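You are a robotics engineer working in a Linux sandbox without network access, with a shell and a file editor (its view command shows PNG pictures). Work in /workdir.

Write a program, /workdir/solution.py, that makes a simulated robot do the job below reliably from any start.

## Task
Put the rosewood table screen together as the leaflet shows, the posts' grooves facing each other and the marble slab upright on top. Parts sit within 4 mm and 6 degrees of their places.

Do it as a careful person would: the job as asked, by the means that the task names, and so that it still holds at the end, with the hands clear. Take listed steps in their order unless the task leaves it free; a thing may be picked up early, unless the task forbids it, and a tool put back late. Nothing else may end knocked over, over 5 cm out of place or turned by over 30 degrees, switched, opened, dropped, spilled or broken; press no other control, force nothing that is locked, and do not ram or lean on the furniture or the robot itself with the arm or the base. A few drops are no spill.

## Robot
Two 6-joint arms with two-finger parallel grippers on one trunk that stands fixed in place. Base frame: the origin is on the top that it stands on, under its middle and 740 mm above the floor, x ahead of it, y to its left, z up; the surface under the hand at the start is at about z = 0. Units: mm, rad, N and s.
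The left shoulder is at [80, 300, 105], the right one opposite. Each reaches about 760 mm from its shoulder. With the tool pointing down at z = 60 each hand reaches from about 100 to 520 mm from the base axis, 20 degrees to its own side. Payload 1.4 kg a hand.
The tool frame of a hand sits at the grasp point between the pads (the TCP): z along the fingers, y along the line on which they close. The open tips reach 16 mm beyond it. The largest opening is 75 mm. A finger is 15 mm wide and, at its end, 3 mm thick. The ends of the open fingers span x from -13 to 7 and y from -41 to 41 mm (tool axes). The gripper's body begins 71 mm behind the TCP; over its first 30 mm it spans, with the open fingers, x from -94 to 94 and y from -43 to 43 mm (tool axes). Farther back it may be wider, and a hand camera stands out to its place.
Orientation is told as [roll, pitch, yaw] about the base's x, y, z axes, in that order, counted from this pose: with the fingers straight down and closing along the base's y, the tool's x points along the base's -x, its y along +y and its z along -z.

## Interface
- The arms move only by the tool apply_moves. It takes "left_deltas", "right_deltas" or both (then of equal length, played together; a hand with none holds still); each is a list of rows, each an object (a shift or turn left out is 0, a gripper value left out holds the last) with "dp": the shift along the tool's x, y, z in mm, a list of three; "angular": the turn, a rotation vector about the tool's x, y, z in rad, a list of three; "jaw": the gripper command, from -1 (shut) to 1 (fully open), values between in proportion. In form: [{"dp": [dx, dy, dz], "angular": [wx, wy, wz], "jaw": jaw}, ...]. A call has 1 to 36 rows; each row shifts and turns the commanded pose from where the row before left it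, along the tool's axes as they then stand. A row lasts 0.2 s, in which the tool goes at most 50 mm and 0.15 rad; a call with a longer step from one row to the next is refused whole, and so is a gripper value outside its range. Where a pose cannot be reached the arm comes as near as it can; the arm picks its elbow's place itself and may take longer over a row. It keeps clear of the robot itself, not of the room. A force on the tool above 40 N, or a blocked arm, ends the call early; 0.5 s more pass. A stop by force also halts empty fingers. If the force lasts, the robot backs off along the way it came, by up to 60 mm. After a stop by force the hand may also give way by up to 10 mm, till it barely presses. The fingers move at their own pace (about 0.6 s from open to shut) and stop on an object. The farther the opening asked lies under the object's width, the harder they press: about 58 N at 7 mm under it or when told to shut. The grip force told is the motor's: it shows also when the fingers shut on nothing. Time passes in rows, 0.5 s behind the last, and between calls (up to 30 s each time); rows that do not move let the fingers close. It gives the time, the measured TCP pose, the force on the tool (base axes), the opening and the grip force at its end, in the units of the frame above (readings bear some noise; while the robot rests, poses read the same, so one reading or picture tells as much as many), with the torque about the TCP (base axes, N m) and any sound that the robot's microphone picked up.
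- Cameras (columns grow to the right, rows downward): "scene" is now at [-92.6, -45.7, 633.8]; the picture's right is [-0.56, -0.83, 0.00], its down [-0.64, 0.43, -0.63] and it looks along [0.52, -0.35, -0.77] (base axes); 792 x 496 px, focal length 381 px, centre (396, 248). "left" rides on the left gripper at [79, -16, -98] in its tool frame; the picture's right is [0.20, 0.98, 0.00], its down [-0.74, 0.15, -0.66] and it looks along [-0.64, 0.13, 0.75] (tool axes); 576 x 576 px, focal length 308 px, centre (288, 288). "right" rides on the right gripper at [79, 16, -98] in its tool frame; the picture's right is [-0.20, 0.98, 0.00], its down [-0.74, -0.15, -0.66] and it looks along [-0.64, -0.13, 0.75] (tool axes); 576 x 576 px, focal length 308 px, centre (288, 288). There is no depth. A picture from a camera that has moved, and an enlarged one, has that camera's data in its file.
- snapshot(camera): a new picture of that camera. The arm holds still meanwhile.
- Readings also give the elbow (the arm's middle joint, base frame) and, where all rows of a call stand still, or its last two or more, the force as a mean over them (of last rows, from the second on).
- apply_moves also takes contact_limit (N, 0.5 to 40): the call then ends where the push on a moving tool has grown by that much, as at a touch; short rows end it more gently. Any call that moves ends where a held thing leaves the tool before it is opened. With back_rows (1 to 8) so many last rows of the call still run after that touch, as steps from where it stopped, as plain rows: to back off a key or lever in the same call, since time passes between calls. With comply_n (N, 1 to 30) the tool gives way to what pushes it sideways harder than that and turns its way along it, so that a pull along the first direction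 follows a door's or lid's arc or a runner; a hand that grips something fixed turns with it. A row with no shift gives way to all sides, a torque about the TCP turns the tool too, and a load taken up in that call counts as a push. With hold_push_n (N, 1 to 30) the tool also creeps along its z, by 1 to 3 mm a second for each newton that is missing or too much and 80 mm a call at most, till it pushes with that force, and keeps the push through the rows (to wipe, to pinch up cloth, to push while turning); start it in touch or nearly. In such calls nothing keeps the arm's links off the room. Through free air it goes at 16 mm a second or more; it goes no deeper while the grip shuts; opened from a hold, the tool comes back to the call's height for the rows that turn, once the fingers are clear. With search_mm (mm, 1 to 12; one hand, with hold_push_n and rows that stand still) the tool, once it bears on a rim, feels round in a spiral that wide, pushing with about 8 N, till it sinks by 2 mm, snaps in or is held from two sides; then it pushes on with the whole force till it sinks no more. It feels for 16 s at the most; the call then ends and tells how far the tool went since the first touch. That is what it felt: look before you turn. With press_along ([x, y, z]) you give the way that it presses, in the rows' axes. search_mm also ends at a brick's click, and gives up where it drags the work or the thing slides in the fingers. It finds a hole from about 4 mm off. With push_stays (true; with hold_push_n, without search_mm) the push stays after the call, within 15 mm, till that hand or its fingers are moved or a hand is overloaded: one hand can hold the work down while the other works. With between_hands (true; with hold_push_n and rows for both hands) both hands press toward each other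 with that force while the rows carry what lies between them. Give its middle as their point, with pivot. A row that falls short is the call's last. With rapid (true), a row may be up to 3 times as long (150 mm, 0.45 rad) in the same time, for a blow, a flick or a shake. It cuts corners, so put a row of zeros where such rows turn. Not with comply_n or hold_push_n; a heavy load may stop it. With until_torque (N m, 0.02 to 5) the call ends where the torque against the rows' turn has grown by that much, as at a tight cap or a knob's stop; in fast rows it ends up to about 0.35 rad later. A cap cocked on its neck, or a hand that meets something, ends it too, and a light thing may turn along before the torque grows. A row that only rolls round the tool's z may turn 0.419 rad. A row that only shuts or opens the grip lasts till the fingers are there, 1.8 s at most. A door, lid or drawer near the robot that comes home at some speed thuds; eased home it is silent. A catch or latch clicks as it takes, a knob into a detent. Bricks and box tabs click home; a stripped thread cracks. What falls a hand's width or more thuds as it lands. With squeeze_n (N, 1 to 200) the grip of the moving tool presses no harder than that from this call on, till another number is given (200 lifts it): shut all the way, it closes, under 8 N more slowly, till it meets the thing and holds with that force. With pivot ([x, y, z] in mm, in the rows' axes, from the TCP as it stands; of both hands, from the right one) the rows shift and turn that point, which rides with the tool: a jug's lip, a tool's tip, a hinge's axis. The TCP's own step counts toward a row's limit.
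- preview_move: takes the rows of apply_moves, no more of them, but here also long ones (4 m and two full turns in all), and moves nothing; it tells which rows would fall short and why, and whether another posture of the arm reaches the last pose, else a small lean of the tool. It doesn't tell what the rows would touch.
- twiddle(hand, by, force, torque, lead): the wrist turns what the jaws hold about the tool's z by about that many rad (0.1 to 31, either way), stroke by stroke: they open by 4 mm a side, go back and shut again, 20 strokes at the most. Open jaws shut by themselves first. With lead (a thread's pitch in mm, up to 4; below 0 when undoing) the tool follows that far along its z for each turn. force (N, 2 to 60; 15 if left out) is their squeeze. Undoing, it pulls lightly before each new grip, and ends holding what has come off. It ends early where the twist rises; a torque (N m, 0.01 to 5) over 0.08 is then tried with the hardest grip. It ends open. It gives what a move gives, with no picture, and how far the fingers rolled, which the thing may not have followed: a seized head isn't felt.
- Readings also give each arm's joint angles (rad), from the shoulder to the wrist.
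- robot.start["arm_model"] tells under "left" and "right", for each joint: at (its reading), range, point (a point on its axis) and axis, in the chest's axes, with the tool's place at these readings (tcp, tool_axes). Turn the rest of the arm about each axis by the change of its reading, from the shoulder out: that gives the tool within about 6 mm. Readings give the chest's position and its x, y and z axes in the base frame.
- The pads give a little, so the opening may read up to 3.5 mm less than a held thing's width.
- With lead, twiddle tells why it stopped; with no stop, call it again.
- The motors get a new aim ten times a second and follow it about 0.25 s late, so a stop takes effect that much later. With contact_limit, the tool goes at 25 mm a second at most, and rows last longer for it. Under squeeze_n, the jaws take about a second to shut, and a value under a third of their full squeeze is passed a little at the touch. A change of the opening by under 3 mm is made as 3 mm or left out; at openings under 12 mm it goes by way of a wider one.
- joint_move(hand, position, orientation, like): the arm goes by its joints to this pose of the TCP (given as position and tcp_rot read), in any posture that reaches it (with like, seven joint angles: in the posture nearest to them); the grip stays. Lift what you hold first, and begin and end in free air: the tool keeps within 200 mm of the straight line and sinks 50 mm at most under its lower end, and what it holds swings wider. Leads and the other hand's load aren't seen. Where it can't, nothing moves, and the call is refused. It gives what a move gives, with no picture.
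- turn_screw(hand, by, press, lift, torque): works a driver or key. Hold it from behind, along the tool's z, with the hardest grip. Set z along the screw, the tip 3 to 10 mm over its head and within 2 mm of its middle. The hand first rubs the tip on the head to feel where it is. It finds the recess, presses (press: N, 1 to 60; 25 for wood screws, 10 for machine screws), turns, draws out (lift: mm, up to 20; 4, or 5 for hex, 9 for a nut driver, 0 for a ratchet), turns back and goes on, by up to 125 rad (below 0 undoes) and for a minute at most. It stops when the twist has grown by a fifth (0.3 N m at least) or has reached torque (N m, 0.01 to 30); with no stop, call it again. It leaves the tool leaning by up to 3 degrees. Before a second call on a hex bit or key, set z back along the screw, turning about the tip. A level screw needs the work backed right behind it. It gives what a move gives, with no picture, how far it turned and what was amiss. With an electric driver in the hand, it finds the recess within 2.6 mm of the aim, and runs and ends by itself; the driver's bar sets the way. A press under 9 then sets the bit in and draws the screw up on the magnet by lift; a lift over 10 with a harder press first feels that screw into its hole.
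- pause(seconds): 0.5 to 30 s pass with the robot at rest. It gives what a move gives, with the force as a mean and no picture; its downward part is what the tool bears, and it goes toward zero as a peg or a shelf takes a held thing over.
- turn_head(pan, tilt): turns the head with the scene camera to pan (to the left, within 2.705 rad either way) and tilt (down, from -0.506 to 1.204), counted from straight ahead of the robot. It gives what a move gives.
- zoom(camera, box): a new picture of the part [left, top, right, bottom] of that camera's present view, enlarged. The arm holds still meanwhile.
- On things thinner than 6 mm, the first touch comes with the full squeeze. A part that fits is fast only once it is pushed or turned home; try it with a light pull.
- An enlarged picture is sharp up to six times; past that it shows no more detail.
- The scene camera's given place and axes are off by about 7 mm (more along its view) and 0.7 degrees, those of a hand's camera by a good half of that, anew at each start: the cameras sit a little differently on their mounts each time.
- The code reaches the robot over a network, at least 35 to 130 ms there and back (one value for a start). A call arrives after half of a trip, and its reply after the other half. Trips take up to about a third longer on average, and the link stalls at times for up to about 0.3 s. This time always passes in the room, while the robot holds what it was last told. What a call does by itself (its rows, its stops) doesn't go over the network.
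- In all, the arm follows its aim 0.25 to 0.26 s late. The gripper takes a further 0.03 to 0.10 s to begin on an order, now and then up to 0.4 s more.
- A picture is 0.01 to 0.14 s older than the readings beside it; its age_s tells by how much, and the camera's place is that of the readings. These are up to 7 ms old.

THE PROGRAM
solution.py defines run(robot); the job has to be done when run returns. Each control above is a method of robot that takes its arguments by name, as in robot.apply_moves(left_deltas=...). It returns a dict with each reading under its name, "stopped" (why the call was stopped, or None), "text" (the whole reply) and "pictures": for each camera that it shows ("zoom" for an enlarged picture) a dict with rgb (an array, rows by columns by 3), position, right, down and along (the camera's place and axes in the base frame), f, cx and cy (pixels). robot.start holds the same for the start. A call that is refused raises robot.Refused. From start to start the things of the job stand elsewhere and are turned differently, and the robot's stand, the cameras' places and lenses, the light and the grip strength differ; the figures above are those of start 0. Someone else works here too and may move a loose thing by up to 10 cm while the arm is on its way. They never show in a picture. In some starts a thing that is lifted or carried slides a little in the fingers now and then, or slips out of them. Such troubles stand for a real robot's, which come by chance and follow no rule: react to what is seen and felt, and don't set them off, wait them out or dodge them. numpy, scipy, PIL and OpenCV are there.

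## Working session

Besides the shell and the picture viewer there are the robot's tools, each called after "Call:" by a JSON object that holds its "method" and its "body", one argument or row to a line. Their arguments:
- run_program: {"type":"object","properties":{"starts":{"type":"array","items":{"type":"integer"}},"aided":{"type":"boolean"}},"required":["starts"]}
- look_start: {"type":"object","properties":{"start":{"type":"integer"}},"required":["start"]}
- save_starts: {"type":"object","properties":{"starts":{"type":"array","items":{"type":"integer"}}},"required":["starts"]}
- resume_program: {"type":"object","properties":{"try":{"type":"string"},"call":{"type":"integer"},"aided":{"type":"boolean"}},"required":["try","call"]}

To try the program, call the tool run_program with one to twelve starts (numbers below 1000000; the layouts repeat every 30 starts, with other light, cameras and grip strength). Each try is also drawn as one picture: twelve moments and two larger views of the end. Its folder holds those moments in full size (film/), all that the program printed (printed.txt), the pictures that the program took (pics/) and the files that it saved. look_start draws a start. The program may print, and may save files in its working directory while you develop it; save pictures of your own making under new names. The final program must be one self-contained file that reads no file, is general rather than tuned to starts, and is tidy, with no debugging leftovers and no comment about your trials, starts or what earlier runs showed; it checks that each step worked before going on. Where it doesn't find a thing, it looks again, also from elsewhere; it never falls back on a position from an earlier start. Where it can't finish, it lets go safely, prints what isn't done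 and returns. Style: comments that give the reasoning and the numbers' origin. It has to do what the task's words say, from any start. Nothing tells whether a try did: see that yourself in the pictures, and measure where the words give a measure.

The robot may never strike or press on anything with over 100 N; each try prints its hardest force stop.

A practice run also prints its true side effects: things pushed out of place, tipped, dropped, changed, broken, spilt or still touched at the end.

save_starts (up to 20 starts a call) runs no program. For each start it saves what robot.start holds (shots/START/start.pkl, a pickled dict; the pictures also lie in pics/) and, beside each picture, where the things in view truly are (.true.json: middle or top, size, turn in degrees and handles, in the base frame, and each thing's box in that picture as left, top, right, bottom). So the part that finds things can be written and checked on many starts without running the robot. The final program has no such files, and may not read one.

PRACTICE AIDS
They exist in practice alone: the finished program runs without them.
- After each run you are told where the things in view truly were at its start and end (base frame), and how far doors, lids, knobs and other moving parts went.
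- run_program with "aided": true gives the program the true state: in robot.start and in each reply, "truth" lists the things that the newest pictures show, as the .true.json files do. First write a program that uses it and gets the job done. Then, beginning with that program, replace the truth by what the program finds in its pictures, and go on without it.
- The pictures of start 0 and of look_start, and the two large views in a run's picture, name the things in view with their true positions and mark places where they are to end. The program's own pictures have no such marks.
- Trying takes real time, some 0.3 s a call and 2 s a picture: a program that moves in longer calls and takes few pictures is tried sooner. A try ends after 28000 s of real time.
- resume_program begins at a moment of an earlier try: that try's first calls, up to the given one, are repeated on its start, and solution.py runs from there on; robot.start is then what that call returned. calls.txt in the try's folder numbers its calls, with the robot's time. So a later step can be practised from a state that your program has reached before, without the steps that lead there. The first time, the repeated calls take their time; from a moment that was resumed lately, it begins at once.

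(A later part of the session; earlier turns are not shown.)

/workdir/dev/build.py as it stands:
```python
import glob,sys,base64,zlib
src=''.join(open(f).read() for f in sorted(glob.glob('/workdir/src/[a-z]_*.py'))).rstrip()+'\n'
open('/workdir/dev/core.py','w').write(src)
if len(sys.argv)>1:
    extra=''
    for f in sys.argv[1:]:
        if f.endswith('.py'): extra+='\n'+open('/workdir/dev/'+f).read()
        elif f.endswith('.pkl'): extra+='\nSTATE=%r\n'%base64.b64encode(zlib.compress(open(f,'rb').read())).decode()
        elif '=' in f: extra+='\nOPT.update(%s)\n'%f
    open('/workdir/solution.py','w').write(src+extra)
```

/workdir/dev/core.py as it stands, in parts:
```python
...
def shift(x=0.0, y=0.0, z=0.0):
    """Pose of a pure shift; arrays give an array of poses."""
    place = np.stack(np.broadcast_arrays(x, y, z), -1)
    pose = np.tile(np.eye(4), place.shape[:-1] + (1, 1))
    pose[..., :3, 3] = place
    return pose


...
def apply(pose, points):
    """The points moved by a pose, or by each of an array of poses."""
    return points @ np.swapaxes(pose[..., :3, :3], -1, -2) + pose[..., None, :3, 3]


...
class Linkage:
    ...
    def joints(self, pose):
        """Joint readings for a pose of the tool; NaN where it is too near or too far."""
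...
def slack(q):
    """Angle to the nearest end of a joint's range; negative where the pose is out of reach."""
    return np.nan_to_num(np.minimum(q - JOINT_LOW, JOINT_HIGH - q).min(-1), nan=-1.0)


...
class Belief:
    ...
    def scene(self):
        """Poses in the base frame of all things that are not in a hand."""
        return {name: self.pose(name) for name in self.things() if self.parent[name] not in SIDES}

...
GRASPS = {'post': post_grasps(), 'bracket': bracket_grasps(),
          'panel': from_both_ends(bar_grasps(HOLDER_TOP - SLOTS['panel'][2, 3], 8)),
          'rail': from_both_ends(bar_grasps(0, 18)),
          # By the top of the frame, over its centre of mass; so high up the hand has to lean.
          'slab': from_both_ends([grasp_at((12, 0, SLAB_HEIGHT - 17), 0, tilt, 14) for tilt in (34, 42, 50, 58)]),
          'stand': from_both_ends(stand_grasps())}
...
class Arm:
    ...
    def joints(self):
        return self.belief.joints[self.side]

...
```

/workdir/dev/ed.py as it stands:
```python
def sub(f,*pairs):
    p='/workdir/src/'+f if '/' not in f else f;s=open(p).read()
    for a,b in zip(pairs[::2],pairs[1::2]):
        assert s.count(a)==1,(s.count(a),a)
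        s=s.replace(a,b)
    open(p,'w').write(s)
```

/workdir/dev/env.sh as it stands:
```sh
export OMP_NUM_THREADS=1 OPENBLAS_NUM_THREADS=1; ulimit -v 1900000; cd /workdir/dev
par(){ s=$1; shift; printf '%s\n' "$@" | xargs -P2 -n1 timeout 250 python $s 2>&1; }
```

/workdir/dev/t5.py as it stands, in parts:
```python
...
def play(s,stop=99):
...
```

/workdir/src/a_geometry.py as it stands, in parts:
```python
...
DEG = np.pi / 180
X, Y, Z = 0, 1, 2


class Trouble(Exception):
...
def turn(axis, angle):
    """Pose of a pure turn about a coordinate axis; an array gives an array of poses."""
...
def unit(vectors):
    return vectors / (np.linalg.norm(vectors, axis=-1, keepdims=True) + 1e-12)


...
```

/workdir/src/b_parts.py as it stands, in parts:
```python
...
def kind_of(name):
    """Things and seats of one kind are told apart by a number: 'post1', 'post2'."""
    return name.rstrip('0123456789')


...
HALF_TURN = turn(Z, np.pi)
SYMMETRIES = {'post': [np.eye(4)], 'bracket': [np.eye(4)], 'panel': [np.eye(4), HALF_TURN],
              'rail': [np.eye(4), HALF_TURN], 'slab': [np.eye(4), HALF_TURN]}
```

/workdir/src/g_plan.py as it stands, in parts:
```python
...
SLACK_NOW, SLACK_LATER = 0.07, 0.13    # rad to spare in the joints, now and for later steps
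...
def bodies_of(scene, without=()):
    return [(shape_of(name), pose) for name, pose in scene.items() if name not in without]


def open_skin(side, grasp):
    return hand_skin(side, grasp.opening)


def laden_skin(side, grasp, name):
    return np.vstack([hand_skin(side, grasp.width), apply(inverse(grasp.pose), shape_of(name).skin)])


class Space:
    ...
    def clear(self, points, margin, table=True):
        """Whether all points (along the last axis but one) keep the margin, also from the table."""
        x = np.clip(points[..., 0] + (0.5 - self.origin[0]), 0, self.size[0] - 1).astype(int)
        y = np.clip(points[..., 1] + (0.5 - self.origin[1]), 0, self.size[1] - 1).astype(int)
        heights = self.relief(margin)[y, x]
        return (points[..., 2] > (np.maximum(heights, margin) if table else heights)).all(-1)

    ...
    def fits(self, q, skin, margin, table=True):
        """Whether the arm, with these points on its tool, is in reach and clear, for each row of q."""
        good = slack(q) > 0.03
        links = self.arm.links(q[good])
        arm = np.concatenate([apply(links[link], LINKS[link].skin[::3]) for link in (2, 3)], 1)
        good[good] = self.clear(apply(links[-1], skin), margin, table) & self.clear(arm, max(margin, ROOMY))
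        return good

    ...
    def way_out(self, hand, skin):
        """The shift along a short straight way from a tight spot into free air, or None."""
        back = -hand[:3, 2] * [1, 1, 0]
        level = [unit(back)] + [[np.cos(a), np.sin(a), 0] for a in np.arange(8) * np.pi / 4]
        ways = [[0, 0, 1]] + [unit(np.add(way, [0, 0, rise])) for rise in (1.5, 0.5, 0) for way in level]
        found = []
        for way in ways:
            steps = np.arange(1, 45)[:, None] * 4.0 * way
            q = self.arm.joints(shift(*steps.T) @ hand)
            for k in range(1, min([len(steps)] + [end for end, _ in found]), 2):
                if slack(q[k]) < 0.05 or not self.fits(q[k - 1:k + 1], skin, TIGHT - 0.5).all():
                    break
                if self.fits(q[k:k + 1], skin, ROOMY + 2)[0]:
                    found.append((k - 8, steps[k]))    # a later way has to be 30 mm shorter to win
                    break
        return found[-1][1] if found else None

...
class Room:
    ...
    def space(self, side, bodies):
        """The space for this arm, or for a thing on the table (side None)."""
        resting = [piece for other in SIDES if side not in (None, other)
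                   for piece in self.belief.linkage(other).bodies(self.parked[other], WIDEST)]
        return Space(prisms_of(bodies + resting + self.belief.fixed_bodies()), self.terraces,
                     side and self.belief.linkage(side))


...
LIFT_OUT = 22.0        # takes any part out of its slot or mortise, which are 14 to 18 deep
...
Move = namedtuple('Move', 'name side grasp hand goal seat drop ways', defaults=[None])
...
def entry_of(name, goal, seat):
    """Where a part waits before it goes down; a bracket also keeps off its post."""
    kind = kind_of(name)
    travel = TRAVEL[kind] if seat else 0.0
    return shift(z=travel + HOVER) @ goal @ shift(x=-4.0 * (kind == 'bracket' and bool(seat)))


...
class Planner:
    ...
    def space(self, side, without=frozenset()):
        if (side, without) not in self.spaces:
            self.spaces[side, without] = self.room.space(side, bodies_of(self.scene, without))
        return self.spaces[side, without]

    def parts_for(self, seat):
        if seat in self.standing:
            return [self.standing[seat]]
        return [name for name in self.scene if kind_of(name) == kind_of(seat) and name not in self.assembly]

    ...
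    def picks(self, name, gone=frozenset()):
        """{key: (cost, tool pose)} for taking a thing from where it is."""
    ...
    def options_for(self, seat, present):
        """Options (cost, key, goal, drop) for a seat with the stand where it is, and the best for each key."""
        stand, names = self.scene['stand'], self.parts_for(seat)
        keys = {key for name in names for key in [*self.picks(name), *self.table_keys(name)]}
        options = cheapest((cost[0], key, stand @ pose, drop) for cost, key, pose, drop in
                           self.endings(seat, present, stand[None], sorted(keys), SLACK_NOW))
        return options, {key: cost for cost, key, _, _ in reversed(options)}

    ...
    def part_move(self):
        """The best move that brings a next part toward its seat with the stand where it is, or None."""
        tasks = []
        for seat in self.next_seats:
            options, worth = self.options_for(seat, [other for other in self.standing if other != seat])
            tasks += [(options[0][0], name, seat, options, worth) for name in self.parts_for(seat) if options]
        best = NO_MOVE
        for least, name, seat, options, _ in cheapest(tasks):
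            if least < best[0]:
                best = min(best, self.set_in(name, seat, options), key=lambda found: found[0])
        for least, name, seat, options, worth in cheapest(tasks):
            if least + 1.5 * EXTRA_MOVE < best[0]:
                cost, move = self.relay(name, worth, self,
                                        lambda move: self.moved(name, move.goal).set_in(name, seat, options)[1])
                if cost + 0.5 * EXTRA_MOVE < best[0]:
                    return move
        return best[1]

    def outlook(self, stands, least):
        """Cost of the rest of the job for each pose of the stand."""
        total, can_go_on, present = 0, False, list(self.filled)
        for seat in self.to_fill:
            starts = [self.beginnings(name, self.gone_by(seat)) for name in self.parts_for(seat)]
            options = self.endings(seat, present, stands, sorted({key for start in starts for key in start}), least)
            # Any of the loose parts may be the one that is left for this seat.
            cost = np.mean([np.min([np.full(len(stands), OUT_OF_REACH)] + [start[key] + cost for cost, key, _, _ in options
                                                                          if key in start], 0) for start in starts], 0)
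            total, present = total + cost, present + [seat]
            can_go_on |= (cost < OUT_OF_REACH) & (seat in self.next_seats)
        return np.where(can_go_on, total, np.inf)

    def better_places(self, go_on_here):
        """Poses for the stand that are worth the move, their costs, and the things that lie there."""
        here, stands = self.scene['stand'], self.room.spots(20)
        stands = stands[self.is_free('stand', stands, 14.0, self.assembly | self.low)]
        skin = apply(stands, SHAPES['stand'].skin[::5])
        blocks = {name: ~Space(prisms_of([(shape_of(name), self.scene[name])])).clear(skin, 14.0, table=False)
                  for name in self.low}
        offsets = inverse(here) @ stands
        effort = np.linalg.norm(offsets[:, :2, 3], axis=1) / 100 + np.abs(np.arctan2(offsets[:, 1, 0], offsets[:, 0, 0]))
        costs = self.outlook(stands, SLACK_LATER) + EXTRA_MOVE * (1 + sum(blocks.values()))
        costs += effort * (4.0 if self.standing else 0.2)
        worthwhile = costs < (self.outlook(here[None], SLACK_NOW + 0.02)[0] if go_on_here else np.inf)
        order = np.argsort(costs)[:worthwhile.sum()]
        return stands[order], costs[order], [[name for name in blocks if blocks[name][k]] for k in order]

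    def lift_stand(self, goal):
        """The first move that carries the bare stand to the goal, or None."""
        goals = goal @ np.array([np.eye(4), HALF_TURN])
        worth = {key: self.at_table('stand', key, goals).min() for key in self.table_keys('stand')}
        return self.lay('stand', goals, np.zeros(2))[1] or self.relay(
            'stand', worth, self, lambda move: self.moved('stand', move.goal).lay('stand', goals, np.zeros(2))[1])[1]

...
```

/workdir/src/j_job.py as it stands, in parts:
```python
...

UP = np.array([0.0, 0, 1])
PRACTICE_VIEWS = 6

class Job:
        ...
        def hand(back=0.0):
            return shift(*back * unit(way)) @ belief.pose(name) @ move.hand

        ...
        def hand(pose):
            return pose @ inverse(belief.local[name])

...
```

```bash
. /workdir/dev/env.sh; python - <<'EOF'
from ed import sub
sub('g_plan.py',
"""        tasks = []
        for seat in self.next_seats:
""","""        tasks, seats = [], self.next_seats
        if not self.standing:
            # The bare stand is the same after half a turn; the order of its two seats matters.
            seats = [seats[self.outlook(self.scene['stand'] @ BOTH_WAYS, SLACK_NOW + 0.02).argmin()]]
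        for seat in seats:
""",
"(self.outlook(here[None], SLACK_NOW + 0.02)[0] if go_on_here else np.inf)","(self.outlook(here @ BOTH_WAYS, SLACK_NOW + 0.02).min() if go_on_here else np.inf)",
"goals = goal @ np.array([np.eye(4), HALF_TURN])","goals = goal @ BOTH_WAYS",
"(seat in self.next_seats)","(seat in self.next_seats[:4 if self.standing else 1])")
sub('b_parts.py',"""SYMMETRIES = {'post': [np.eye(4)], 'bracket': [np.eye(4)], 'panel': [np.eye(4), HALF_TURN],
              'rail': [np.eye(4), HALF_TURN], 'slab': [np.eye(4), HALF_TURN]}""","""BOTH_WAYS = np.array([np.eye(4), HALF_TURN])
SYMMETRIES = {'post': BOTH_WAYS[:1], 'bracket': BOTH_WAYS[:1], 'panel': BOTH_WAYS, 'rail': BOTH_WAYS, 'slab': BOTH_WAYS}""")
EOF
python build.py; cat > t11.py <<'EOF'
from t5 import *
np.set_printoptions(precision=2,suppress=True,linewidth=200)
s,it=map(int,sys.argv[1].split(':'));pl=play(s,it)
def why(pl,move):
    name, side, grasp = move[:3]
    before, during = pl.space(side), pl.space(side, frozenset([name]));after = pl.room.space(side, bodies_of({**pl.scene, name: move.goal}));laden = laden_skin(side, grasp, name)
    ends = ((before, move.hand, open_skin(side, grasp)),(during, shift(z=LIFT_OUT) @ move.hand, laden),(during, entry_of(name, move.goal, move.seat) @ grasp.pose, laden),(after, shift(z=move.drop) @ move.goal @ grasp.pose, open_skin(side, grasp)))
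    out=[]
    for sp,h,sk in ends:
        w=sp.way_out(h,sk);q=sp.arm.joints(h)
        out.append(str(w) if w is not None else 'NONE(sl %.2f hand %s all %s)'%(slack(q),sp.clear(apply(h,sk),2.),sp.fits(q[None],sk,2.)[0]))
    return ' '.join(out)
for seat in pl.next_seats:
    options,worth=pl.options_for(seat,[o for o in pl.standing if o!=seat]);print(s,seat,len(options))
    for name in pl.parts_for(seat):
        print(' picks',name,{k:round(v[0],1) for k,v in pl.picks(name).items()})
        for c,k,g,d in options[:6]:
            G=GRASPS[kind_of(name)][k[1]];h=pl.picks(name).get(k,(0,pl.scene[name]@G.pose))[1]
            print('  ',round(c,1),k,why(pl,Move(name,k[0],G,h,g,seat,d)))
EOF
par t11.py 24:9 0:9
```

```text
24 bracket4 2
 picks bracket1 {('right', 0): np.float64(0.0), ('right', 1): np.float64(0.0), ('right', 2): np.float64(0.0), ('right', 3): np.float64(0.0), ('right', 4): np.float64(0.0), ('right', 5): np.float64(0.0), ('right', 6): np.float64(0.0), ('right', 7): np.float64(0.0), ('right', 8): np.float64(0.0), ('right', 19): np.float64(3.0), ('right', 20): np.float64(3.0), ('right', 21): np.float64(0.0), ('right', 22): np.float64(0.0), ('right', 23): np.float64(0.0), ('right', 24): np.float64(0.0), ('left', 0): np.float64(0.5), ('left', 1): np.float64(0.5), ('left', 2): np.float64(0.5), ('left', 3): np.float64(0.5), ('left', 4): np.float64(0.5), ('left', 5): np.float64(0.5), ('left', 6): np.float64(0.5), ('left', 7): np.float64(0.5), ('left', 8): np.float64(0.5), ('left', 12): np.float64(0.5), ('left', 14): np.float64(1.5), ('left', 19): np.float64(4.6), ('left', 20): np.float64(5.6), ('left', 21): np.float64(0.5), ('left', 22): np.float64(1.2), ('left', 23): np.float64(0.5), ('left', 24): np.float64(0.5)}
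   1.9 ('right', 15) NONE(sl -0.51 hand False all False) NONE(sl -0.51 hand False all False) [-44.38   0.    66.56] NONE(sl 0.40 hand True all True)
   2.7 ('right', 16) NONE(sl -0.51 hand False all False) NONE(sl -0.51 hand True all False) [-64.4   0.   32.2] NONE(sl 0.36 hand True all True)
0 bracket2 4
 picks bracket4 {('right', 0): np.float64(0.0), ('right', 1): np.float64(0.0), ('right', 2): np.float64(1.0), ('right', 3): np.float64(3.0), ('right', 4): np.float64(1.0), ('right', 9): np.float64(1.9), ('right', 10): np.float64(1.9), ('right', 11): np.float64(3.5), ('right', 12): np.float64(3.5), ('right', 19): np.float64(1.0), ('right', 20): np.float64(1.0), ('right', 21): np.float64(0.0), ('right', 22): np.float64(0.0), ('right', 23): np.float64(0.0), ('right', 24): np.float64(0.0), ('left', 0): np.float64(0.5), ('left', 1): np.float64(1.3), ('left', 2): np.float64(0.5), ('left', 3): np.float64(1.4), ('left', 4): np.float64(2.1), ('left', 5): np.float64(1.7), ('left', 6): np.float64(3.8), ('left', 7): np.float64(3.8), ('left', 8): np.float64(4.2), ('left', 9): np.float64(0.5), ('left', 10): np.float64(0.5), ('left', 11): np.float64(0.5), ('left', 12): np.float64(0.5), ('left', 14): np.float64(0.5), ('left', 19): np.float64(1.5), ('left', 20): np.float64(1.5), ('left', 21): np.float64(0.5), ('left', 22): np.float64(0.5), ('left', 23): np.float64(0.5), ('left', 24): np.float64(0.7)}
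   1.5 ('right', 15) NONE(sl -0.07 hand False all False) NONE(sl -0.07 hand False all False) [39.94  0.   59.91] NONE(sl 0.46 hand True all True)
   1.6 ('right', 16) NONE(sl -0.07 hand False all False) NONE(sl -0.07 hand True all False) [31.06  0.   46.59] NONE(sl 0.42 hand True all True)
   2.8 ('right', 13) NONE(sl 0.02 hand True all False) NONE(sl 0.02 hand True all False) [56.  0.  0.] NONE(sl 0.36 hand True all True)
   3.5 ('right', 14) NONE(sl 0.02 hand True all False) NONE(sl 0.02 hand True all False) [56.  0.  0.] NONE(sl 0.32 hand True all True)
```

```bash
. /workdir/dev/env.sh; python - <<'EOF'
from ed import sub
sub('g_plan.py',
"""        back = -hand[:3, 2] * [1, 1, 0]
        level = [unit(back)] + [[np.cos(a), np.sin(a), 0] for a in np.arange(8) * np.pi / 4]
""","""        # The fingers close along a level line, and slide off a part at right angles to it.
        level = apply(turn(Z, np.array([0, 4, 1, 3, 5, 7, 2, 6]) * np.pi / 4), np.cross(hand[None, :3, 1], UP))[:, 0]
""","ways = [[0, 0, 1]] + [unit(np.add(way, [0, 0, rise]))","ways = [UP] + [unit(way + rise * UP)")
sub('a_geometry.py',"X, Y, Z = 0, 1, 2\n","X, Y, Z = 0, 1, 2\nUP = np.array([0.0, 0, 1])\n")
sub('j_job.py',"UP = np.array([0.0, 0, 1])\n","")
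EOF
python build.py; (timeout 1500 bash -c '. ./env.sh; par t5.py $(seq 0 29)' > /tmp/plan.txt 2>&1 &) ; python build.py dbg.py maxsteps=30
```

```text
(no output)
```

Call:
{"method": "run_program", "body": {
  "starts": [20]
}}

```text
start 20: the program ran to its end; ended at 553 s after 339 calls; force stops 0; side effects: screen bracket1 is still touched; picture: runs/015_start20/film.png
truly, at the start (base frame, mm): screen stand middle [357.0, -204.0, 14.0], turned 91.0 degrees; grooved post middle [162.0, -416.0, 9.0], turned 76.0 degrees; grooved post middle [250.0, -424.0, 9.0], turned 67.0 degrees; carved bracket middle [310.0, 91.0, 46.0], turned 169.0 degrees; carved bracket middle [302.0, 52.0, 46.0], turned 169.0 degrees; carved bracket middle [295.0, 12.0, 46.0], turned 169.0 degrees; carved bracket middle [287.0, -27.0, 46.0], turned 169.0 degrees; carved panel middle [345.0, 23.0, 25.0], turned -101.0 degrees; cross rail middle [414.0, -426.0, 8.0], turned -99.0 degrees; marble slab middle [391.0, 14.0, 89.0], turned -101.0 degrees; small block middle [378.0, 275.0, 11.0], turned 10.0 degrees; large cap block middle [413.0, 360.0, 18.0], turned -82.0 degrees; small block middle [388.0, 210.0, 11.0], turned -76.0 degrees; small block middle [306.0, 307.0, 11.0], turned -87.0 degrees; small block middle [306.0, 239.0, 11.0], turned -99.0 degrees; small block middle [306.0, 375.0, 11.0], turned -6.0 degrees
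truly, at the end (base frame, mm): screen stand middle [327.0, -204.0, 14.0], turned 167.0 degrees; grooved post middle [251.0, -187.0, 82.0], turned -13.0 degrees; grooved post middle [403.0, -222.0, 82.0], turned 166.0 degrees; carved bracket middle [309.0, 91.0, 46.0], turned 169.0 degrees; carved bracket middle [257.0, -159.0, 65.0], turned 75.0 degrees; carved bracket middle [244.0, -215.0, 53.0], turned -103.0 degrees; carved bracket middle [396.0, -250.0, 53.0], turned -103.0 degrees; carved panel middle [345.0, 23.0, 25.0], turned -101.0 degrees; cross rail middle [414.0, -426.0, 8.0], turned -99.0 degrees; marble slab middle [390.0, 14.0, 89.0], turned -101.0 degrees; slotted holder middle [341.0, 24.0, 11.0], turned -101.0 degrees; leaflet middle [573.0, -216.0, 133.0], turned -90.0 degrees; small block middle [388.0, 210.0, 11.0], turned -76.0 degrees; small block middle [238.0, 239.0, 11.0], turned -102.0 degrees; small block middle [306.0, 239.0, 11.0], turned -99.0 degrees; small block middle [378.0, 275.0, 11.0], turned 10.0 degrees
c34 67s plan(22s) stand:r -> ([320.0, -200.0], -15) tilt 0 drop 0
c48 119s plan(18s) stand:r -> ([320.0, -200.0], -15) tilt 0 drop 0
c70 168s plan(16s) post1:r -> post1 tilt 55 drop 0
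c107 224s plan(1s) post2:r -> ([173.0, -348.0], -111) tilt 18 drop 0
c130 246s plan(1s) post2:r -> post2 tilt 63 drop 0
c168 298s plan(0s) post2:r -> post2 tilt 48 drop 0
c208 359s plan(1s) bracket1:r -> bracket3 tilt 55 drop 0
c245 415s plan(1s) bracket2:r -> bracket4 tilt 55 drop 0
c279 466s plan(1s) bracket3:l -> bracket2 tilt 55 drop 0
c295 492s plan(1s) bracket3:l -> bracket2 tilt 55 drop 0
EXC Trouble('the bracket3 sticks 11 mm above its place')
end calls 339 pics 97 real 575s sim 553s
```

```bash
cat /tmp/plan.txt; cd /workdir/runs/015_start20; awk -F'[][]' '$2>=70 && $2<=245' log.txt | grep -v "  at \|learn\|swing" | cut -c1-130 | sed 's/   */ /g' | head -120
```

```text
1 22s 13 S:r>(320,-220,-15)t0 p2:rt55 p1:rt63 p1:rt48 b1:rt55 b2:rt55 b3:r>(130,-40,150)t12 b3:rt0 b4:l>(130,-40,-150)t10 b4:rt0 panel:rt22d8 rail:rt30 slab:rt58
0 39s 15 S:r>(320,-300,-30)t0 p1:rt63 p2:r>(349,-514,43)t0 p2:rt55 p2:rt48 b1:rt55 b2:rt48 b3:r>(130,-70,150)t24 b3:rt0 S:r>(320,-340,-30)t44 b4:r>(100,50,165)t42 b4:rt0 panel:rt22d8 rail:rt30 slab:rt58
2 37s 9 S:r>(300,-180,180)t0 p2:rt55 p1:r>(205,-319,74)t18 p1:rt55 p1:rt48 b3:rt10 b4:l>(130,-100,-90)t24 b4:rt0 STUCK8
3 44s 13 S:r>(260,0,-90)t0 p1:rt63 p2:rt63 p2:rt48 b1:lt55 b2:lt48 b3:l>(160,50,-45)t42 b3:rt0 b4:l>(220,230,-90)t42 b4:lt0 panel:lt30d16 rail:rt30 STUCK12
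4 49s 14 S:r>(320,-400,-165)t0 p1:r>(140,-420,-112)t18 p1:rt55 p2:rt72 p2:rt48 b1:rt55 b2:rt55 b3:r>(220,-70,135)t42 b3:rt0 b4:r>(190,-10,-15)t42 b4:rt0 panel:rt22d8 rail:rt22 slab:rt58
5 32s 13 S:r>(240,-100,-165)t0 p2:rt63 p2:rt48 p1:r>(336,-353,61)t18 p1:rt55 p1:rt48 b1:rt55 b2:rt55 b3:lt55 b4:lt55 panel:rt22d8 rail:rt30 slab:rt58
6 38s 14 S:r>(320,-360,-45)t0 p2:rt72 p2:rt48 p1:r>(166,-420,48)t18 p1:rt63 p1:rt48 b1:rt55 b2:rt55 b3:r>(250,-70,-30)t42 b3:rt0 b4:r>(250,-10,135)t42 b4:rt0 panel:rt22d8 STUCK13
8 36s 14 S:r>(300,-220,-15)t0 p1:rt63 p1:rt48 p2:r>(393,-382,64)t0 p2:rt55 p2:rt48 b1:rt55 b2:lt55 b3:rt48 b4:l>(220,50,-15)t42 b4:rt0 panel:rt22d8 rail:rt30 slab:rt58
7 73s 12 S:r>(360,-240,-15)t0 p2:rt55 p1:r>(195,-393,-85)t18 p1:rt55 p1:rt48 b1:rt55 b3:rt10 S:r>(355,-235,-4)t44 S:l>(360,-240,27)t52 b2:r>(100,-40,135)t42 b2:rt30 STUCK11
9 23s 13 S:r>(320,-160,0)t0 p2:rt63 p2:rt48 p1:r>(166,-317,84)t18 p1:rt63 p1:rt48 b1:rt30 b2:rt30 b3:lt55 b4:lt48 panel:rt22d8 rail:rt22 slab:rt58
10 30s 18 S:r>(240,-40,-90)t20 p2:rt63 p2:rt48 p1:r>(170,-230,112)t20 p1:rt55 p1:rt48 b1:l>(340,-10,15)t24 b1:rt55 b2:l>(340,-10,15)t24 b2:lt55 b3:l>(130,50,-60)t12 b3:rt0 b4:l>(400,200,-90)t12 b4:lt0 panel:lt22d4 rail:rt30 S:r>(240,-40,-105)t44 slab:rt50
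11 27s 13 S:r>(240,0,90)t0 p1:rt63 p2:rt63 p2:rt48 b1:lt55 b2:lt55 b3:l>(130,50,-60)t42 b3:rt0 b4:l>(190,200,30)t24 b4:lt0 panel:lt30d16 rail:rt30 STUCK12
12 35s 13 S:r>(200,-500,-90)t0 p1:r>(197,-358,-115)t18 p1:rt55 p2:r>(292,-510,-110)t0 p2:rt55 p2:rt48 b1:rt10 b2:rt10 b3:rt10 b4:rt10 panel:rt22d8 rail:rt22 slab:rt58
13 57s 14 S:r>(300,-240,-135)t0 p1:r>(202,-348,77)t27 p1:rt55 p2:rt63 p2:rt48 b2:rt20 b1:rt10 b3:l>(130,50,-120)t42 b3:rt0 S:r>(340,-240,-135)t44 b4:rt20 panel:rt22d8 rail:rt30 slab:rt58
14 50s 17 rail:r>(370,-250,-45)t0 S:r>(320,-140,0)t0 p2:rt55 p1:r>(212,-418,13)t18 p1:rt63 p1:rt48 b1:rt55 b3:r>(100,50,90)t12 b3:rt55 b4:r>(310,-70,-15)t24 b4:lt55 S:r>(340,-160,0)t44 b2:l>(130,-40,-135)t24 b2:rt0 panel:rt22d8 rail:rt22 slab:rt58
16 33s 14 S:r>(180,-40,-75)t0 p2:rt63 p1:rt63 p1:rt48 b2:rt55 b3:lt10 b1:r>(310,-100,-45)t24 b1:rt0 S:r>(200,-100,-90)t44 b4:r>(190,50,0)t42 b4:rt0 panel:lt30d16 rail:rt30 slab:lt58
17 28s 11 rail:r>(430,-520,15)t15 S:r>(340,-400,-60)t0 p1:rt63 p1:rt48 p2:r>(276,-413,61)t20 p2:rt63 p2:rt48 b1:rt55 b2:r>(190,-190,0)t24 b2:rt55 STUCK10
15 83s 9 rail:r>(340,-70,45)t0 S:r>(320,-160,0)t0 p1:r>(188,-257,92)t18 p1:rt55 p2:rt70 p2:rt48 b4:r>(190,-70,-15)t12 b4:rt0 STUCK8
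18 24s 10 S:r>(300,-360,-45)t0 p2:rt63 p1:r>(374,-509,50)t0 p1:rt55 p1:rt48 b1:r>(220,-220,-15)t24 b1:rt55 b4:l>(340,-70,-120)t10 b4:rt0 STUCK9
19 23s 13 S:r>(260,-420,0)t0 p1:r>(254,-322,-51)t18 p1:rt55 p2:r>(188,-236,-59)t20 p2:rt55 p2:rt48 b1:rt30 b2:rt20 b3:rt10 b4:rt10 panel:rt22d8 rail:rt15 slab:rt58
20 25s 14 S:r>(320,-220,-15)t0 p2:rt63 p2:rt48 p1:r>(173,-348,76)t18 p1:rt63 p1:rt48 b1:rt55 b2:rt55 b3:lt55 b4:l>(220,50,-15)t42 b4:rt0 panel:rt22d8 rail:rt30 slab:rt58
21 25s 15 S:r>(260,-180,180)t0 p2:rt55 p1:r>(156,-412,-129)t18 p1:rt55 p1:rt48 b1:rt10 b2:rt10 b3:l>(130,80,-15)t24 b3:rt0 b4:l>(220,-70,-45)t24 b4:rt20 panel:rt22d8 S:l>(240,-160,-165)t44 rail:rt30 slab:rt58
22 29s 14 S:r>(320,-440,180)t0 p1:r>(147,-452,-104)t18 p1:rt55 p2:r>(327,-524,29)t0 p2:rt55 p2:rt48 b1:rt55 b2:rt55 b4:rt10 b3:r>(130,-40,150)t24 b3:rt0 panel:rt22d8 rail:rt30 slab:rt58
23 39s 14 S:r>(320,-200,-15)t0 p2:rt55 p1:r>(152,-408,-135)t18 p1:rt55 p1:rt48 b1:rt30 b2:rt30 b3:lt55 S:l>(360,-220,-0)t44 b4:l>(220,50,-15)t42 b4:rt0 panel:rt22d8 rail:rt22 slab:rt58
24 30s 14 S:r>(280,-160,180)t0 p2:rt63 p2:rt48 p1:r>(151,-376,-137)t18 p1:rt63 p1:rt48 b1:rt55 b2:rt55 b3:lt55 S:l>(280,-180,-150)t52 b4:lt55 panel:rt22d12 rail:rt22 slab:rt50
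25 25s 13 S:r>(220,-100,15)t0 p1:r>(278,-453,-92)t0 p1:rt55 p2:r>(223,-347,87)t18 p2:rt63 p2:rt48 b1:rt55 b2:rt55 b3:lt55 b4:lt55 panel:rt22d8 rail:rt30 slab:rt58
26 32s 11 S:r>(240,-80,-105)t0 p2:rt55 p1:r>(183,-257,97)t20 p1:rt55 p1:rt48 b1:rt20 b2:l>(130,50,-30)t24 b2:rt0 b4:l>(160,-40,-45)t12 b4:rt10 STUCK10
27 39s 14 S:r>(240,80,165)t20 p1:l>(200,237,-79)t20 p1:lt55 p2:l>(193,237,-87)t20 p2:lt55 p2:lt48 b1:lt55 b4:lt30 b3:lt20 b2:l>(220,20,30)t24 b2:rt55 panel:lt30d16 rail:lt30 slab:lt58
28 20s 14 S:r>(320,-220,-15)t0 p2:rt63 p2:rt48 p1:r>(169,-303,-80)t18 p1:rt63 p1:rt48 b1:rt55 b3:rt20 b4:rt10 b2:r>(130,-40,150)t42 b2:rt0 panel:rt22d8 rail:rt30 slab:rt58
29 22s 12 p1:r>(167,-317,83)t18 p1:rt55 p2:r>(265,-462,32)t0 p2:rt55 p2:rt48 b1:rt55 b2:rt20 b4:rt10 b3:rt10 panel:rt22d8 rail:rt30 slab:rt58
[70] fit 40 c70 r stand True 0.65/0.65 sh0.67 f 360 [ 1.6 -1.2 1.1 0. 0.1 -0.2]
[70] ## c70 168s plan(16s) post1:r -> post1 tilt 55 drop 0
[70] ways [array([ 0., 0., 40.]), array([0., 0., 8.]), array([ 0., 0., 16.]), array([-34.3, 9.3, 53.3])]
[71] jaw 36 -> 36.6
[74] fit 41 c74 r post1 True 0.51/0.46 sh0.84 f 590 [-0. -0.5 0.1 -0.3 -0. -0. ]
[75] line to [ 251.3 -413.2 46.7] miss [ 0.2 1. -1.1] F [ 0.2 -0.5 0.9] w 36.6
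[76] fit 42 c76 r post1 True 0.45/0.47 sh0.79 f 543 [ 0. -0.7 0.2 -0.3 -0. -0. ]
[77] settled [-0.4 0.8 -0.5] rot [0.1 0.7 0.7] F [0. 0.7 2. ]
[78] line to [ 251.6 -413.3 24.7] miss [-0.7 1. -0.8] F [0.4 0. 0.7] w 36.6
[79] jaw 0.0 -> 19.2
[80] line to [ 252.1 -414. 46. ] miss [ 0.2 -0.9 5.6] F [ 1.1 -0.7 -2.2] w 19.2
[81] line to [ 252.1 -414. 54. ] miss [ 0.4 -1. 5.6] F [-0.2 0.4 -1.6] w 19.2
[82] fit 43 c82 r post1 True 0.59/0.59 sh0.47 f 429 [ 0.7 0.1 1. 0.1 -0.3 -0. ]
[86] fit 44 c86 r post1 True 0.46/0.48 sh0.47 f 308 [-0.3 0.1 0.1 -0. -0.3 -0. ]
[86] fit 45 c86 r stand True 0.73/0.74 sh0.43 f 308 [-0.7 -0. -0.4 -0.1 0.1 0. ]
[87] line to [ 382.3 -217.9 99.7] miss [ 1.2 -0.3 0.3] F [ 0.3 -0.2 0.6] w 19.2
[88] fit 46 c88 r post1 True 0.43/0.43 sh0.47 f 308 [-0.3 0.1 -0.1 -0. -0.2 -0.1]
[88] fit 47 c88 r stand True 0.67/0.68 sh0.50 f 308 [ 0. 0.2 0.1 0. -0. 0.1]
[90] settled [ 0.3 -0.3 -0.2] rot [ 0.2 -0.2 -0. ] F [0.6 0.5 1.1]
[91] fit 48 c91 r post1 True 0.44/0.46 sh0.47 f 308 [-0.2 0. -0.1 -0. -0.3 -0. ]
[91] fit 49 c91 r stand True 0.66/0.66 sh0.53 f 308 [ 0.3 -0.4 -0. -0. -0. -0.1]
[92] fit 50 c92 s stand True 0.78/0.78 sh0.52 f 1147 [-0.3 -0.7 0. -0. -0.1 -0.1]
[95] settled [ 0.1 0.1 -0.3] rot [-0. 0.1 0.2] F [ 0.5 -0.5 1.9]
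[96] fit 51 c96 r post1 True 0.45/0.45 sh0.46 f 308 [-0.3 0. -0. -0. -0.1 -0. ]
[96] fit 52 c96 r stand True 0.65/0.66 sh0.52 f 308 [-0.3 0.4 -0.4 0. 0.1 0. ]
[98] settled [ 0. -0.4 0. ] rot [-0.2 -0.2 0.1] F [ 0.3 -0.1 1. ]
[99] fit 53 c99 r post1 True 0.43/0.45 sh0.47 f 308 [-0.1 0. -0.1 -0. -0.3 -0. ]
[99] fit 54 c99 r stand True 0.67/0.67 sh0.53 f 308 [ 0.2 0.1 0.1 0. -0. -0.1]
[100] line to [ 381.9 -218.4 79. ] miss [-0.3 -0.6 -0.6] F [0.3 0.9 1. ] w 19.2
[101] line to [ 381.9 -218.4 64. ] miss [-1.2 0. -3.6] F [-1. 0.2 3.8] w 19.2
[102] line to [ 381.9 -218.4 63.7] miss [-2.2 -0. -3.7] F [-0.9 0.3 3.5] w 19.2
[103] line to [ 381.9 -218.4 67.4] miss [-2.2 -0.1 -0.5] F [-0.5 -0.7 0.3] w 19.2
[104] jaw 36 -> 36.3
[105] line to [ 371.2 -215.5 84.4] miss [2.5 2.9 5.3] F [ 0.9 0.3 -1.8] w 36.3
[106] line to [ 347.6 -209.1 121. ] miss [1.9 1.9 4.1] F [ 1.4 -0.4 -1.2] w 36.3
[107] fit 55 c107 r stand True 0.59/0.61 sh0.62 f 308 [ 2.2 1. 0.3 0. -0.1 0. ]
[107] fit 56 c107 r post1 True 0.60/0.66 sh0.86 f 308 [-0.3 -0.1 0.2 -0. -1. 0. ]
[107] ## c107 224s plan(1s) post2:r -> ([173.0, -348.0], -111) tilt 18 drop 0
[107] ways [array([ 0., 0., 40.]), array([0., 0., 8.]), array([ 0., 0., 16.]), array([ 0., 0., 40.])]
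[108] jaw 36 -> 36.3
[111] fit 57 c111 r post2 True 0.57/0.57 sh1.00 f 598 [ 0.2 -0.4 -0.9 -0. -0.1 -0. ]
[112] line to [ 163.2 -401.1 45.5] miss [ 0.2 2.8 -1.6] F [0.4 0. 1.2] w 36.3
[113] fit 58 c113 r post2 True 0.60/0.59 sh0.92 f 566 [-0. 0. 0.2 0. 0. -0. ]
[115] settled [0.1 0.3 1.3] rot [-0.2 0.1 0.1] F [-0.7 -0.7 0.7]
[116] line to [ 163.1 -401.2 23.5] miss [0.3 0.5 0.2] F [ 0.8 -1.1 0.8] w 36.3
[117] jaw 0.0 -> 19.2
[118] line to [ 162.6 -401.4 44.5] miss [0. 1.2 1.4] F [ 1.6 0.5 -1.6] w 19.2
[119] line to [ 162.6 -401.4 52.5] miss [0.6 0.6 1.6] F [ 2.1 -0.5 -1.3] w 19.2
[120] fit 59 c120 r post2 True 0.66/0.67 sh0.47 f 459 [ 0.6 0.3 0.5 0.4 -0.1 -0.1]
[122] fit 60 c122 r post2 True 0.63/0.64 sh0.47 f 495 [-0. 0. 0. 0. 0.1 -0. ]
[123] line to [ 164.3 -382.8 36. ] miss [ 1.7 3.6 -0.9] F [-1. -0.5 1.1] w 19.2
[124] line to [ 164.3 -382.8 22. ] miss [ 1.2 3. -1. ] F [-0.4 -1. 2.4] w 19.2
[125] line to [ 164.3 -382.8 18. ] miss [ 0.7 2.3 -4.7] F [-1.1 -0.3 3.9] w 19.2
[126] line to [ 164.3 -382.8 22.7] miss [ 0.6 2. -0.2] F [-0.6 -1.5 0. ] w 19.2
[127] jaw 36 -> 36.3
[128] line to [ 164.3 -382.8 42. ] miss [ 2.1 -0.3 3.6] F [-0.4 0.4 -0.8] w 36.3
[129] line to [ 164.3 -382.8 62. ] miss [1.7 0. 3.1] F [-0.1 0.7 -1.6] w 36.3
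[130] fit 61 c130 r post2 True 0.50/0.50 sh0.95 f 518 [ 0. 0.6 2.2 0. -0.1 -0.1]
[130] ## c130 246s plan(1s) post2:r -> post2 tilt 63 drop 0
[130] ways [array([ 0., 0., 40.]), array([0., 0., 8.]), array([ 0., 0., 16.]), array([ -9.3, -34.3, 53.3])]
[131] jaw 36 -> 36.3
[133] fit 62 c133 r post2 True 0.61/0.61 sh0.89 f 600 [ 0.1 -0.1 0.5 -0. -0. -0. ]
[134] line to [ 162.6 -387.5 46.4] miss [-0.4 1.5 -1.6] F [0.7 0.3 0.9] w 36.3
[135] fit 63 c135 r post2 True 0.68/0.68 sh0.84 f 553 [ 0.2 0. -0.1 0. -0.1 -0. ]
[137] settled [-0.4 0.2 0.3] rot [-0. 0.3 0.2] F [ 0.1 -0.5 1.2]
[138] line to [ 162.6 -387.5 24.4] miss [-0.3 0.8 -0.7] F [0.3 0.1 1.1] w 36.3
[139] jaw 0.0 -> 19.2
[140] line to [ 163.2 -387.7 46.2] miss [-0.3 0.2 2.9] F [-0.5 0. -2. ] w 19.2
[141] line to [ 163.2 -387.7 54.2] miss [-0.1 -0.3 2.6] F [-0.3 0.3 -1. ] w 19.2
[142] fit 64 c142 r post2 True 0.70/0.71 sh0.46 f 444 [ 0.4 -0. 0.4 -0. -0.4 -0.1]
[145] fit 65 c145 r post2 True 0.44/0.45 sh0.47 f 376 [ 0. 0. 0.1 -0. -0.2 0. ]
[145] fit 66 c145 r stand True 0.63/0.62 sh0.48 f 376 [ 1. 0.2 -0.5 -0. -0.1 0.1]
[146] line to [ 243.7 -195.9 97.7] miss [-0.8 1.5 -0.6] F [-0.8 -1. 1. ] w 19.2
[147] fit 67 c147 r post2 True 0.46/0.47 sh0.46 f 378 [ 0.1 0. 0. -0. -0.3 -0. ]
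[147] fit 68 c147 r stand True 0.60/0.60 sh0.52 f 378 [-0.1 0.6 -0. -0. -0. 0.1]
[154] settled [ 0.1 -0.7 -0.3] rot [ 0.1 0.2 -0. ] F [ 0. -1. 0.3]
[155] fit 69 c155 r post2 True 0.46/0.48 sh0.46 f 379 [-0.1 0. -0. 0. -0.2 0. ]
[155] fit 70 c155 r stand True 0.56/0.58 sh0.48 f 379 [ 0.3 -0.8 0.1 -0. -0. -0.2]
[156] fit 71 c156 s post2 True 0.77/0.77 sh0.52 f 1233 [-0.1 0.3 0. 0.1 0.4 -0. ]
[156] fit 72 c156 s stand True 0.64/0.64 sh0.73 f 1233 [ 0.4 -0.2 -0. 0. -0. 0. ]
[159] settled [ 0.3 0.1 -0.8] rot [-0.1 -0. -0.3] F [-0.7 -0.8 0.7]
[160] fit 73 c160 r post2 True 0.46/0.47 sh0.46 f 379 [ 0.1 0. 0. 0. -0.1 -0. ]
[160] fit 74 c160 r stand True 0.59/0.59 sh0.51 f 379 [-0.1 -0. -0.1 -0. 0. -0. ]
[161] line to [ 244.3 -195.9 77.2] miss [ 0.1 -0. -0.5] F [ 0.6 -0.8 1. ] w 19.2
[162] line to [ 244.3 -195.9 62.2] miss [-1. -1. -3.8] F [-2.3 -1. 4.6] w 19.2
[163] line to [ 244.3 -195.9 61.7] miss [-1.1 -1. -4.4] F [-1.3 -2.5 4.4] w 19.2
[164] line to [ 244.3 -195.9 66.1] miss [-1.4 -0.4 -0.1] F [-0.3 0.7 1.7] w 19.2
[165] jaw 36 -> 36.3
[166] line to [ 241.4 -206.6 82.3] miss [2.6 1.6 4.4] F [-0.1 -1.5 0. ] w 36.3
[167] line to [ 235. -230.2 118.9] miss [ 2.5 -0.5 2.9] F [-0.4 1.8 -0.4] w 36.3
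[168] fit 75 c168 r stand True 0.54/0.53 sh0.70 f 458 [ 0.8 -0.3 0.2 0. 0.1 -0.5]
[168] fit 76 c168 r post2 True 0.61/0.59 sh0.87 f 458 [-0.1 -0.1 0.4 -0.3 -0.5 -0.2]
[168] ## c168 298s plan(0s) post2:r -> post2 tilt 48 drop 0
[168] ways [array([-38.5, 10.8, 59.9]), array([ 0., 0., 16.]), array([ 0., 0., 16.]), array([-10.6, -38.5, 59.9])]
[169] jaw 34 -> 33.3
[173] fit 77 c173 r stand True 0.67/0.67 sh0.64 f 500 [ 0.1 0.2 0.5 0. -0.1 -0. ]
[173] fit 78 c173 r post2 True 0.80/0.82 sh0.80 f 500 [-0.1 0.1 -0.2 0. 0.1 0.1]
[174] line to [ 222.8 -173.2 88.8] miss [ 0.4 -0.5 -0.7] F [-1.3 3. -0.3] w 33.3
[175] fit 79 c175 r stand True 0.70/0.70 sh0.62 f 418 [ 0.8 -0.7 0.2 -0. -0.1 -0.2]
[175] fit 80 c175 r post2 True 0.78/0.81 sh0.66 f 418 [-0. 0. -0. 0. 0. 0.]
[176] settled [-0. -0.3 -0.9] rot [0.2 0.3 0.1] F [-0.9 0.9 1.1]
[177] line to [ 234.9 -176.5 70.5] miss [-0.4 0.1 -1. ] F [-0.5 1.9 1.8] w 33.3
[178] jaw 0.0 -> 17.1
[179] line to [ 235.1 -175.7 93.1] miss [1.4 1.6 5.7] F [ 1.3 -0.7 -1.9] w 17.1
[180] line to [ 235.1 -175.7 109.1] miss [1.3 1.1 4.7] F [ 1.6 -0.3 -1.2] w 17.1
[181] fit 81 c181 r post2 True 0.64/0.67 sh0.36 f 419 [ 0.3 0.9 -0.6 2.5 -0.3 0.1]
[184] fit 82 c184 r post2 True 0.63/0.49 sh0.37 f 350 [ 0. 0.2 -0.2 0.1 -0.1 0.1]
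[184] fit 83 c184 r stand True 0.56/0.58 sh0.58 f 350 [ 0.2 -1. -0.1 -0. -0.1 0.6]
[185] line to [ 244.6 -195.3 104.2] miss [ 1.3 0.9 -0.1] F [-0.5 -0.1 0.1] w 17.1
[186] fit 84 c186 r post2 True 0.65/0.73 sh0.35 f 350 [-0.1 -0.2 0.5 -3.8 -0. 0.3]
[186] fit 85 c186 r stand True 0.58/0.59 sh0.57 f 350 [-0.1 -0.3 -0.1 0. 0. 0.1]
[192] settled [-0.2 -0.1 0.5] rot [-0.1 0.1 0.1] F [ 0.7 -0.2 1. ]
[193] fit 86 c193 r post2 True 0.72/0.54 sh0.36 f 354 [ 0.1 0.5 -0.3 0.1 -0. 0.1]
[193] fit 87 c193 r stand True 0.60/0.60 sh0.59 f 354 [ 0. 0.2 -0.1 -0. -0. 0.1]
[194] fit 88 c194 s post2 True 0.51/0.49 sh0.18 f 1228 [-0.3 -0.4 0.1 0.3 -0. -0. ]
[194] fit 89 c194 s stand True 0.61/0.60 sh0.62 f 1228 [ 0.2 0.1 -0. 0. -0. 0. ]
[200] settled [ 0.1 -0.1 0.5] rot [ 0. 0. -0.2] F [ 0.2 -0.2 0.4]
[201] fit 90 c201 r post2 True 0.69/0.71 sh0.36 f 357 [ 0. 0. 0. -0.1 -0. 0. ]
[201] fit 91 c201 r stand True 0.59/0.59 sh0.59 f 357 [-0.6 0.5 0.2 0. -0. 0.1]
[202] line to [ 243.7 -197.3 80.6] miss [-0.2 -0. 0.4] F [-0.3 -1.5 0.8] w 17.1
```

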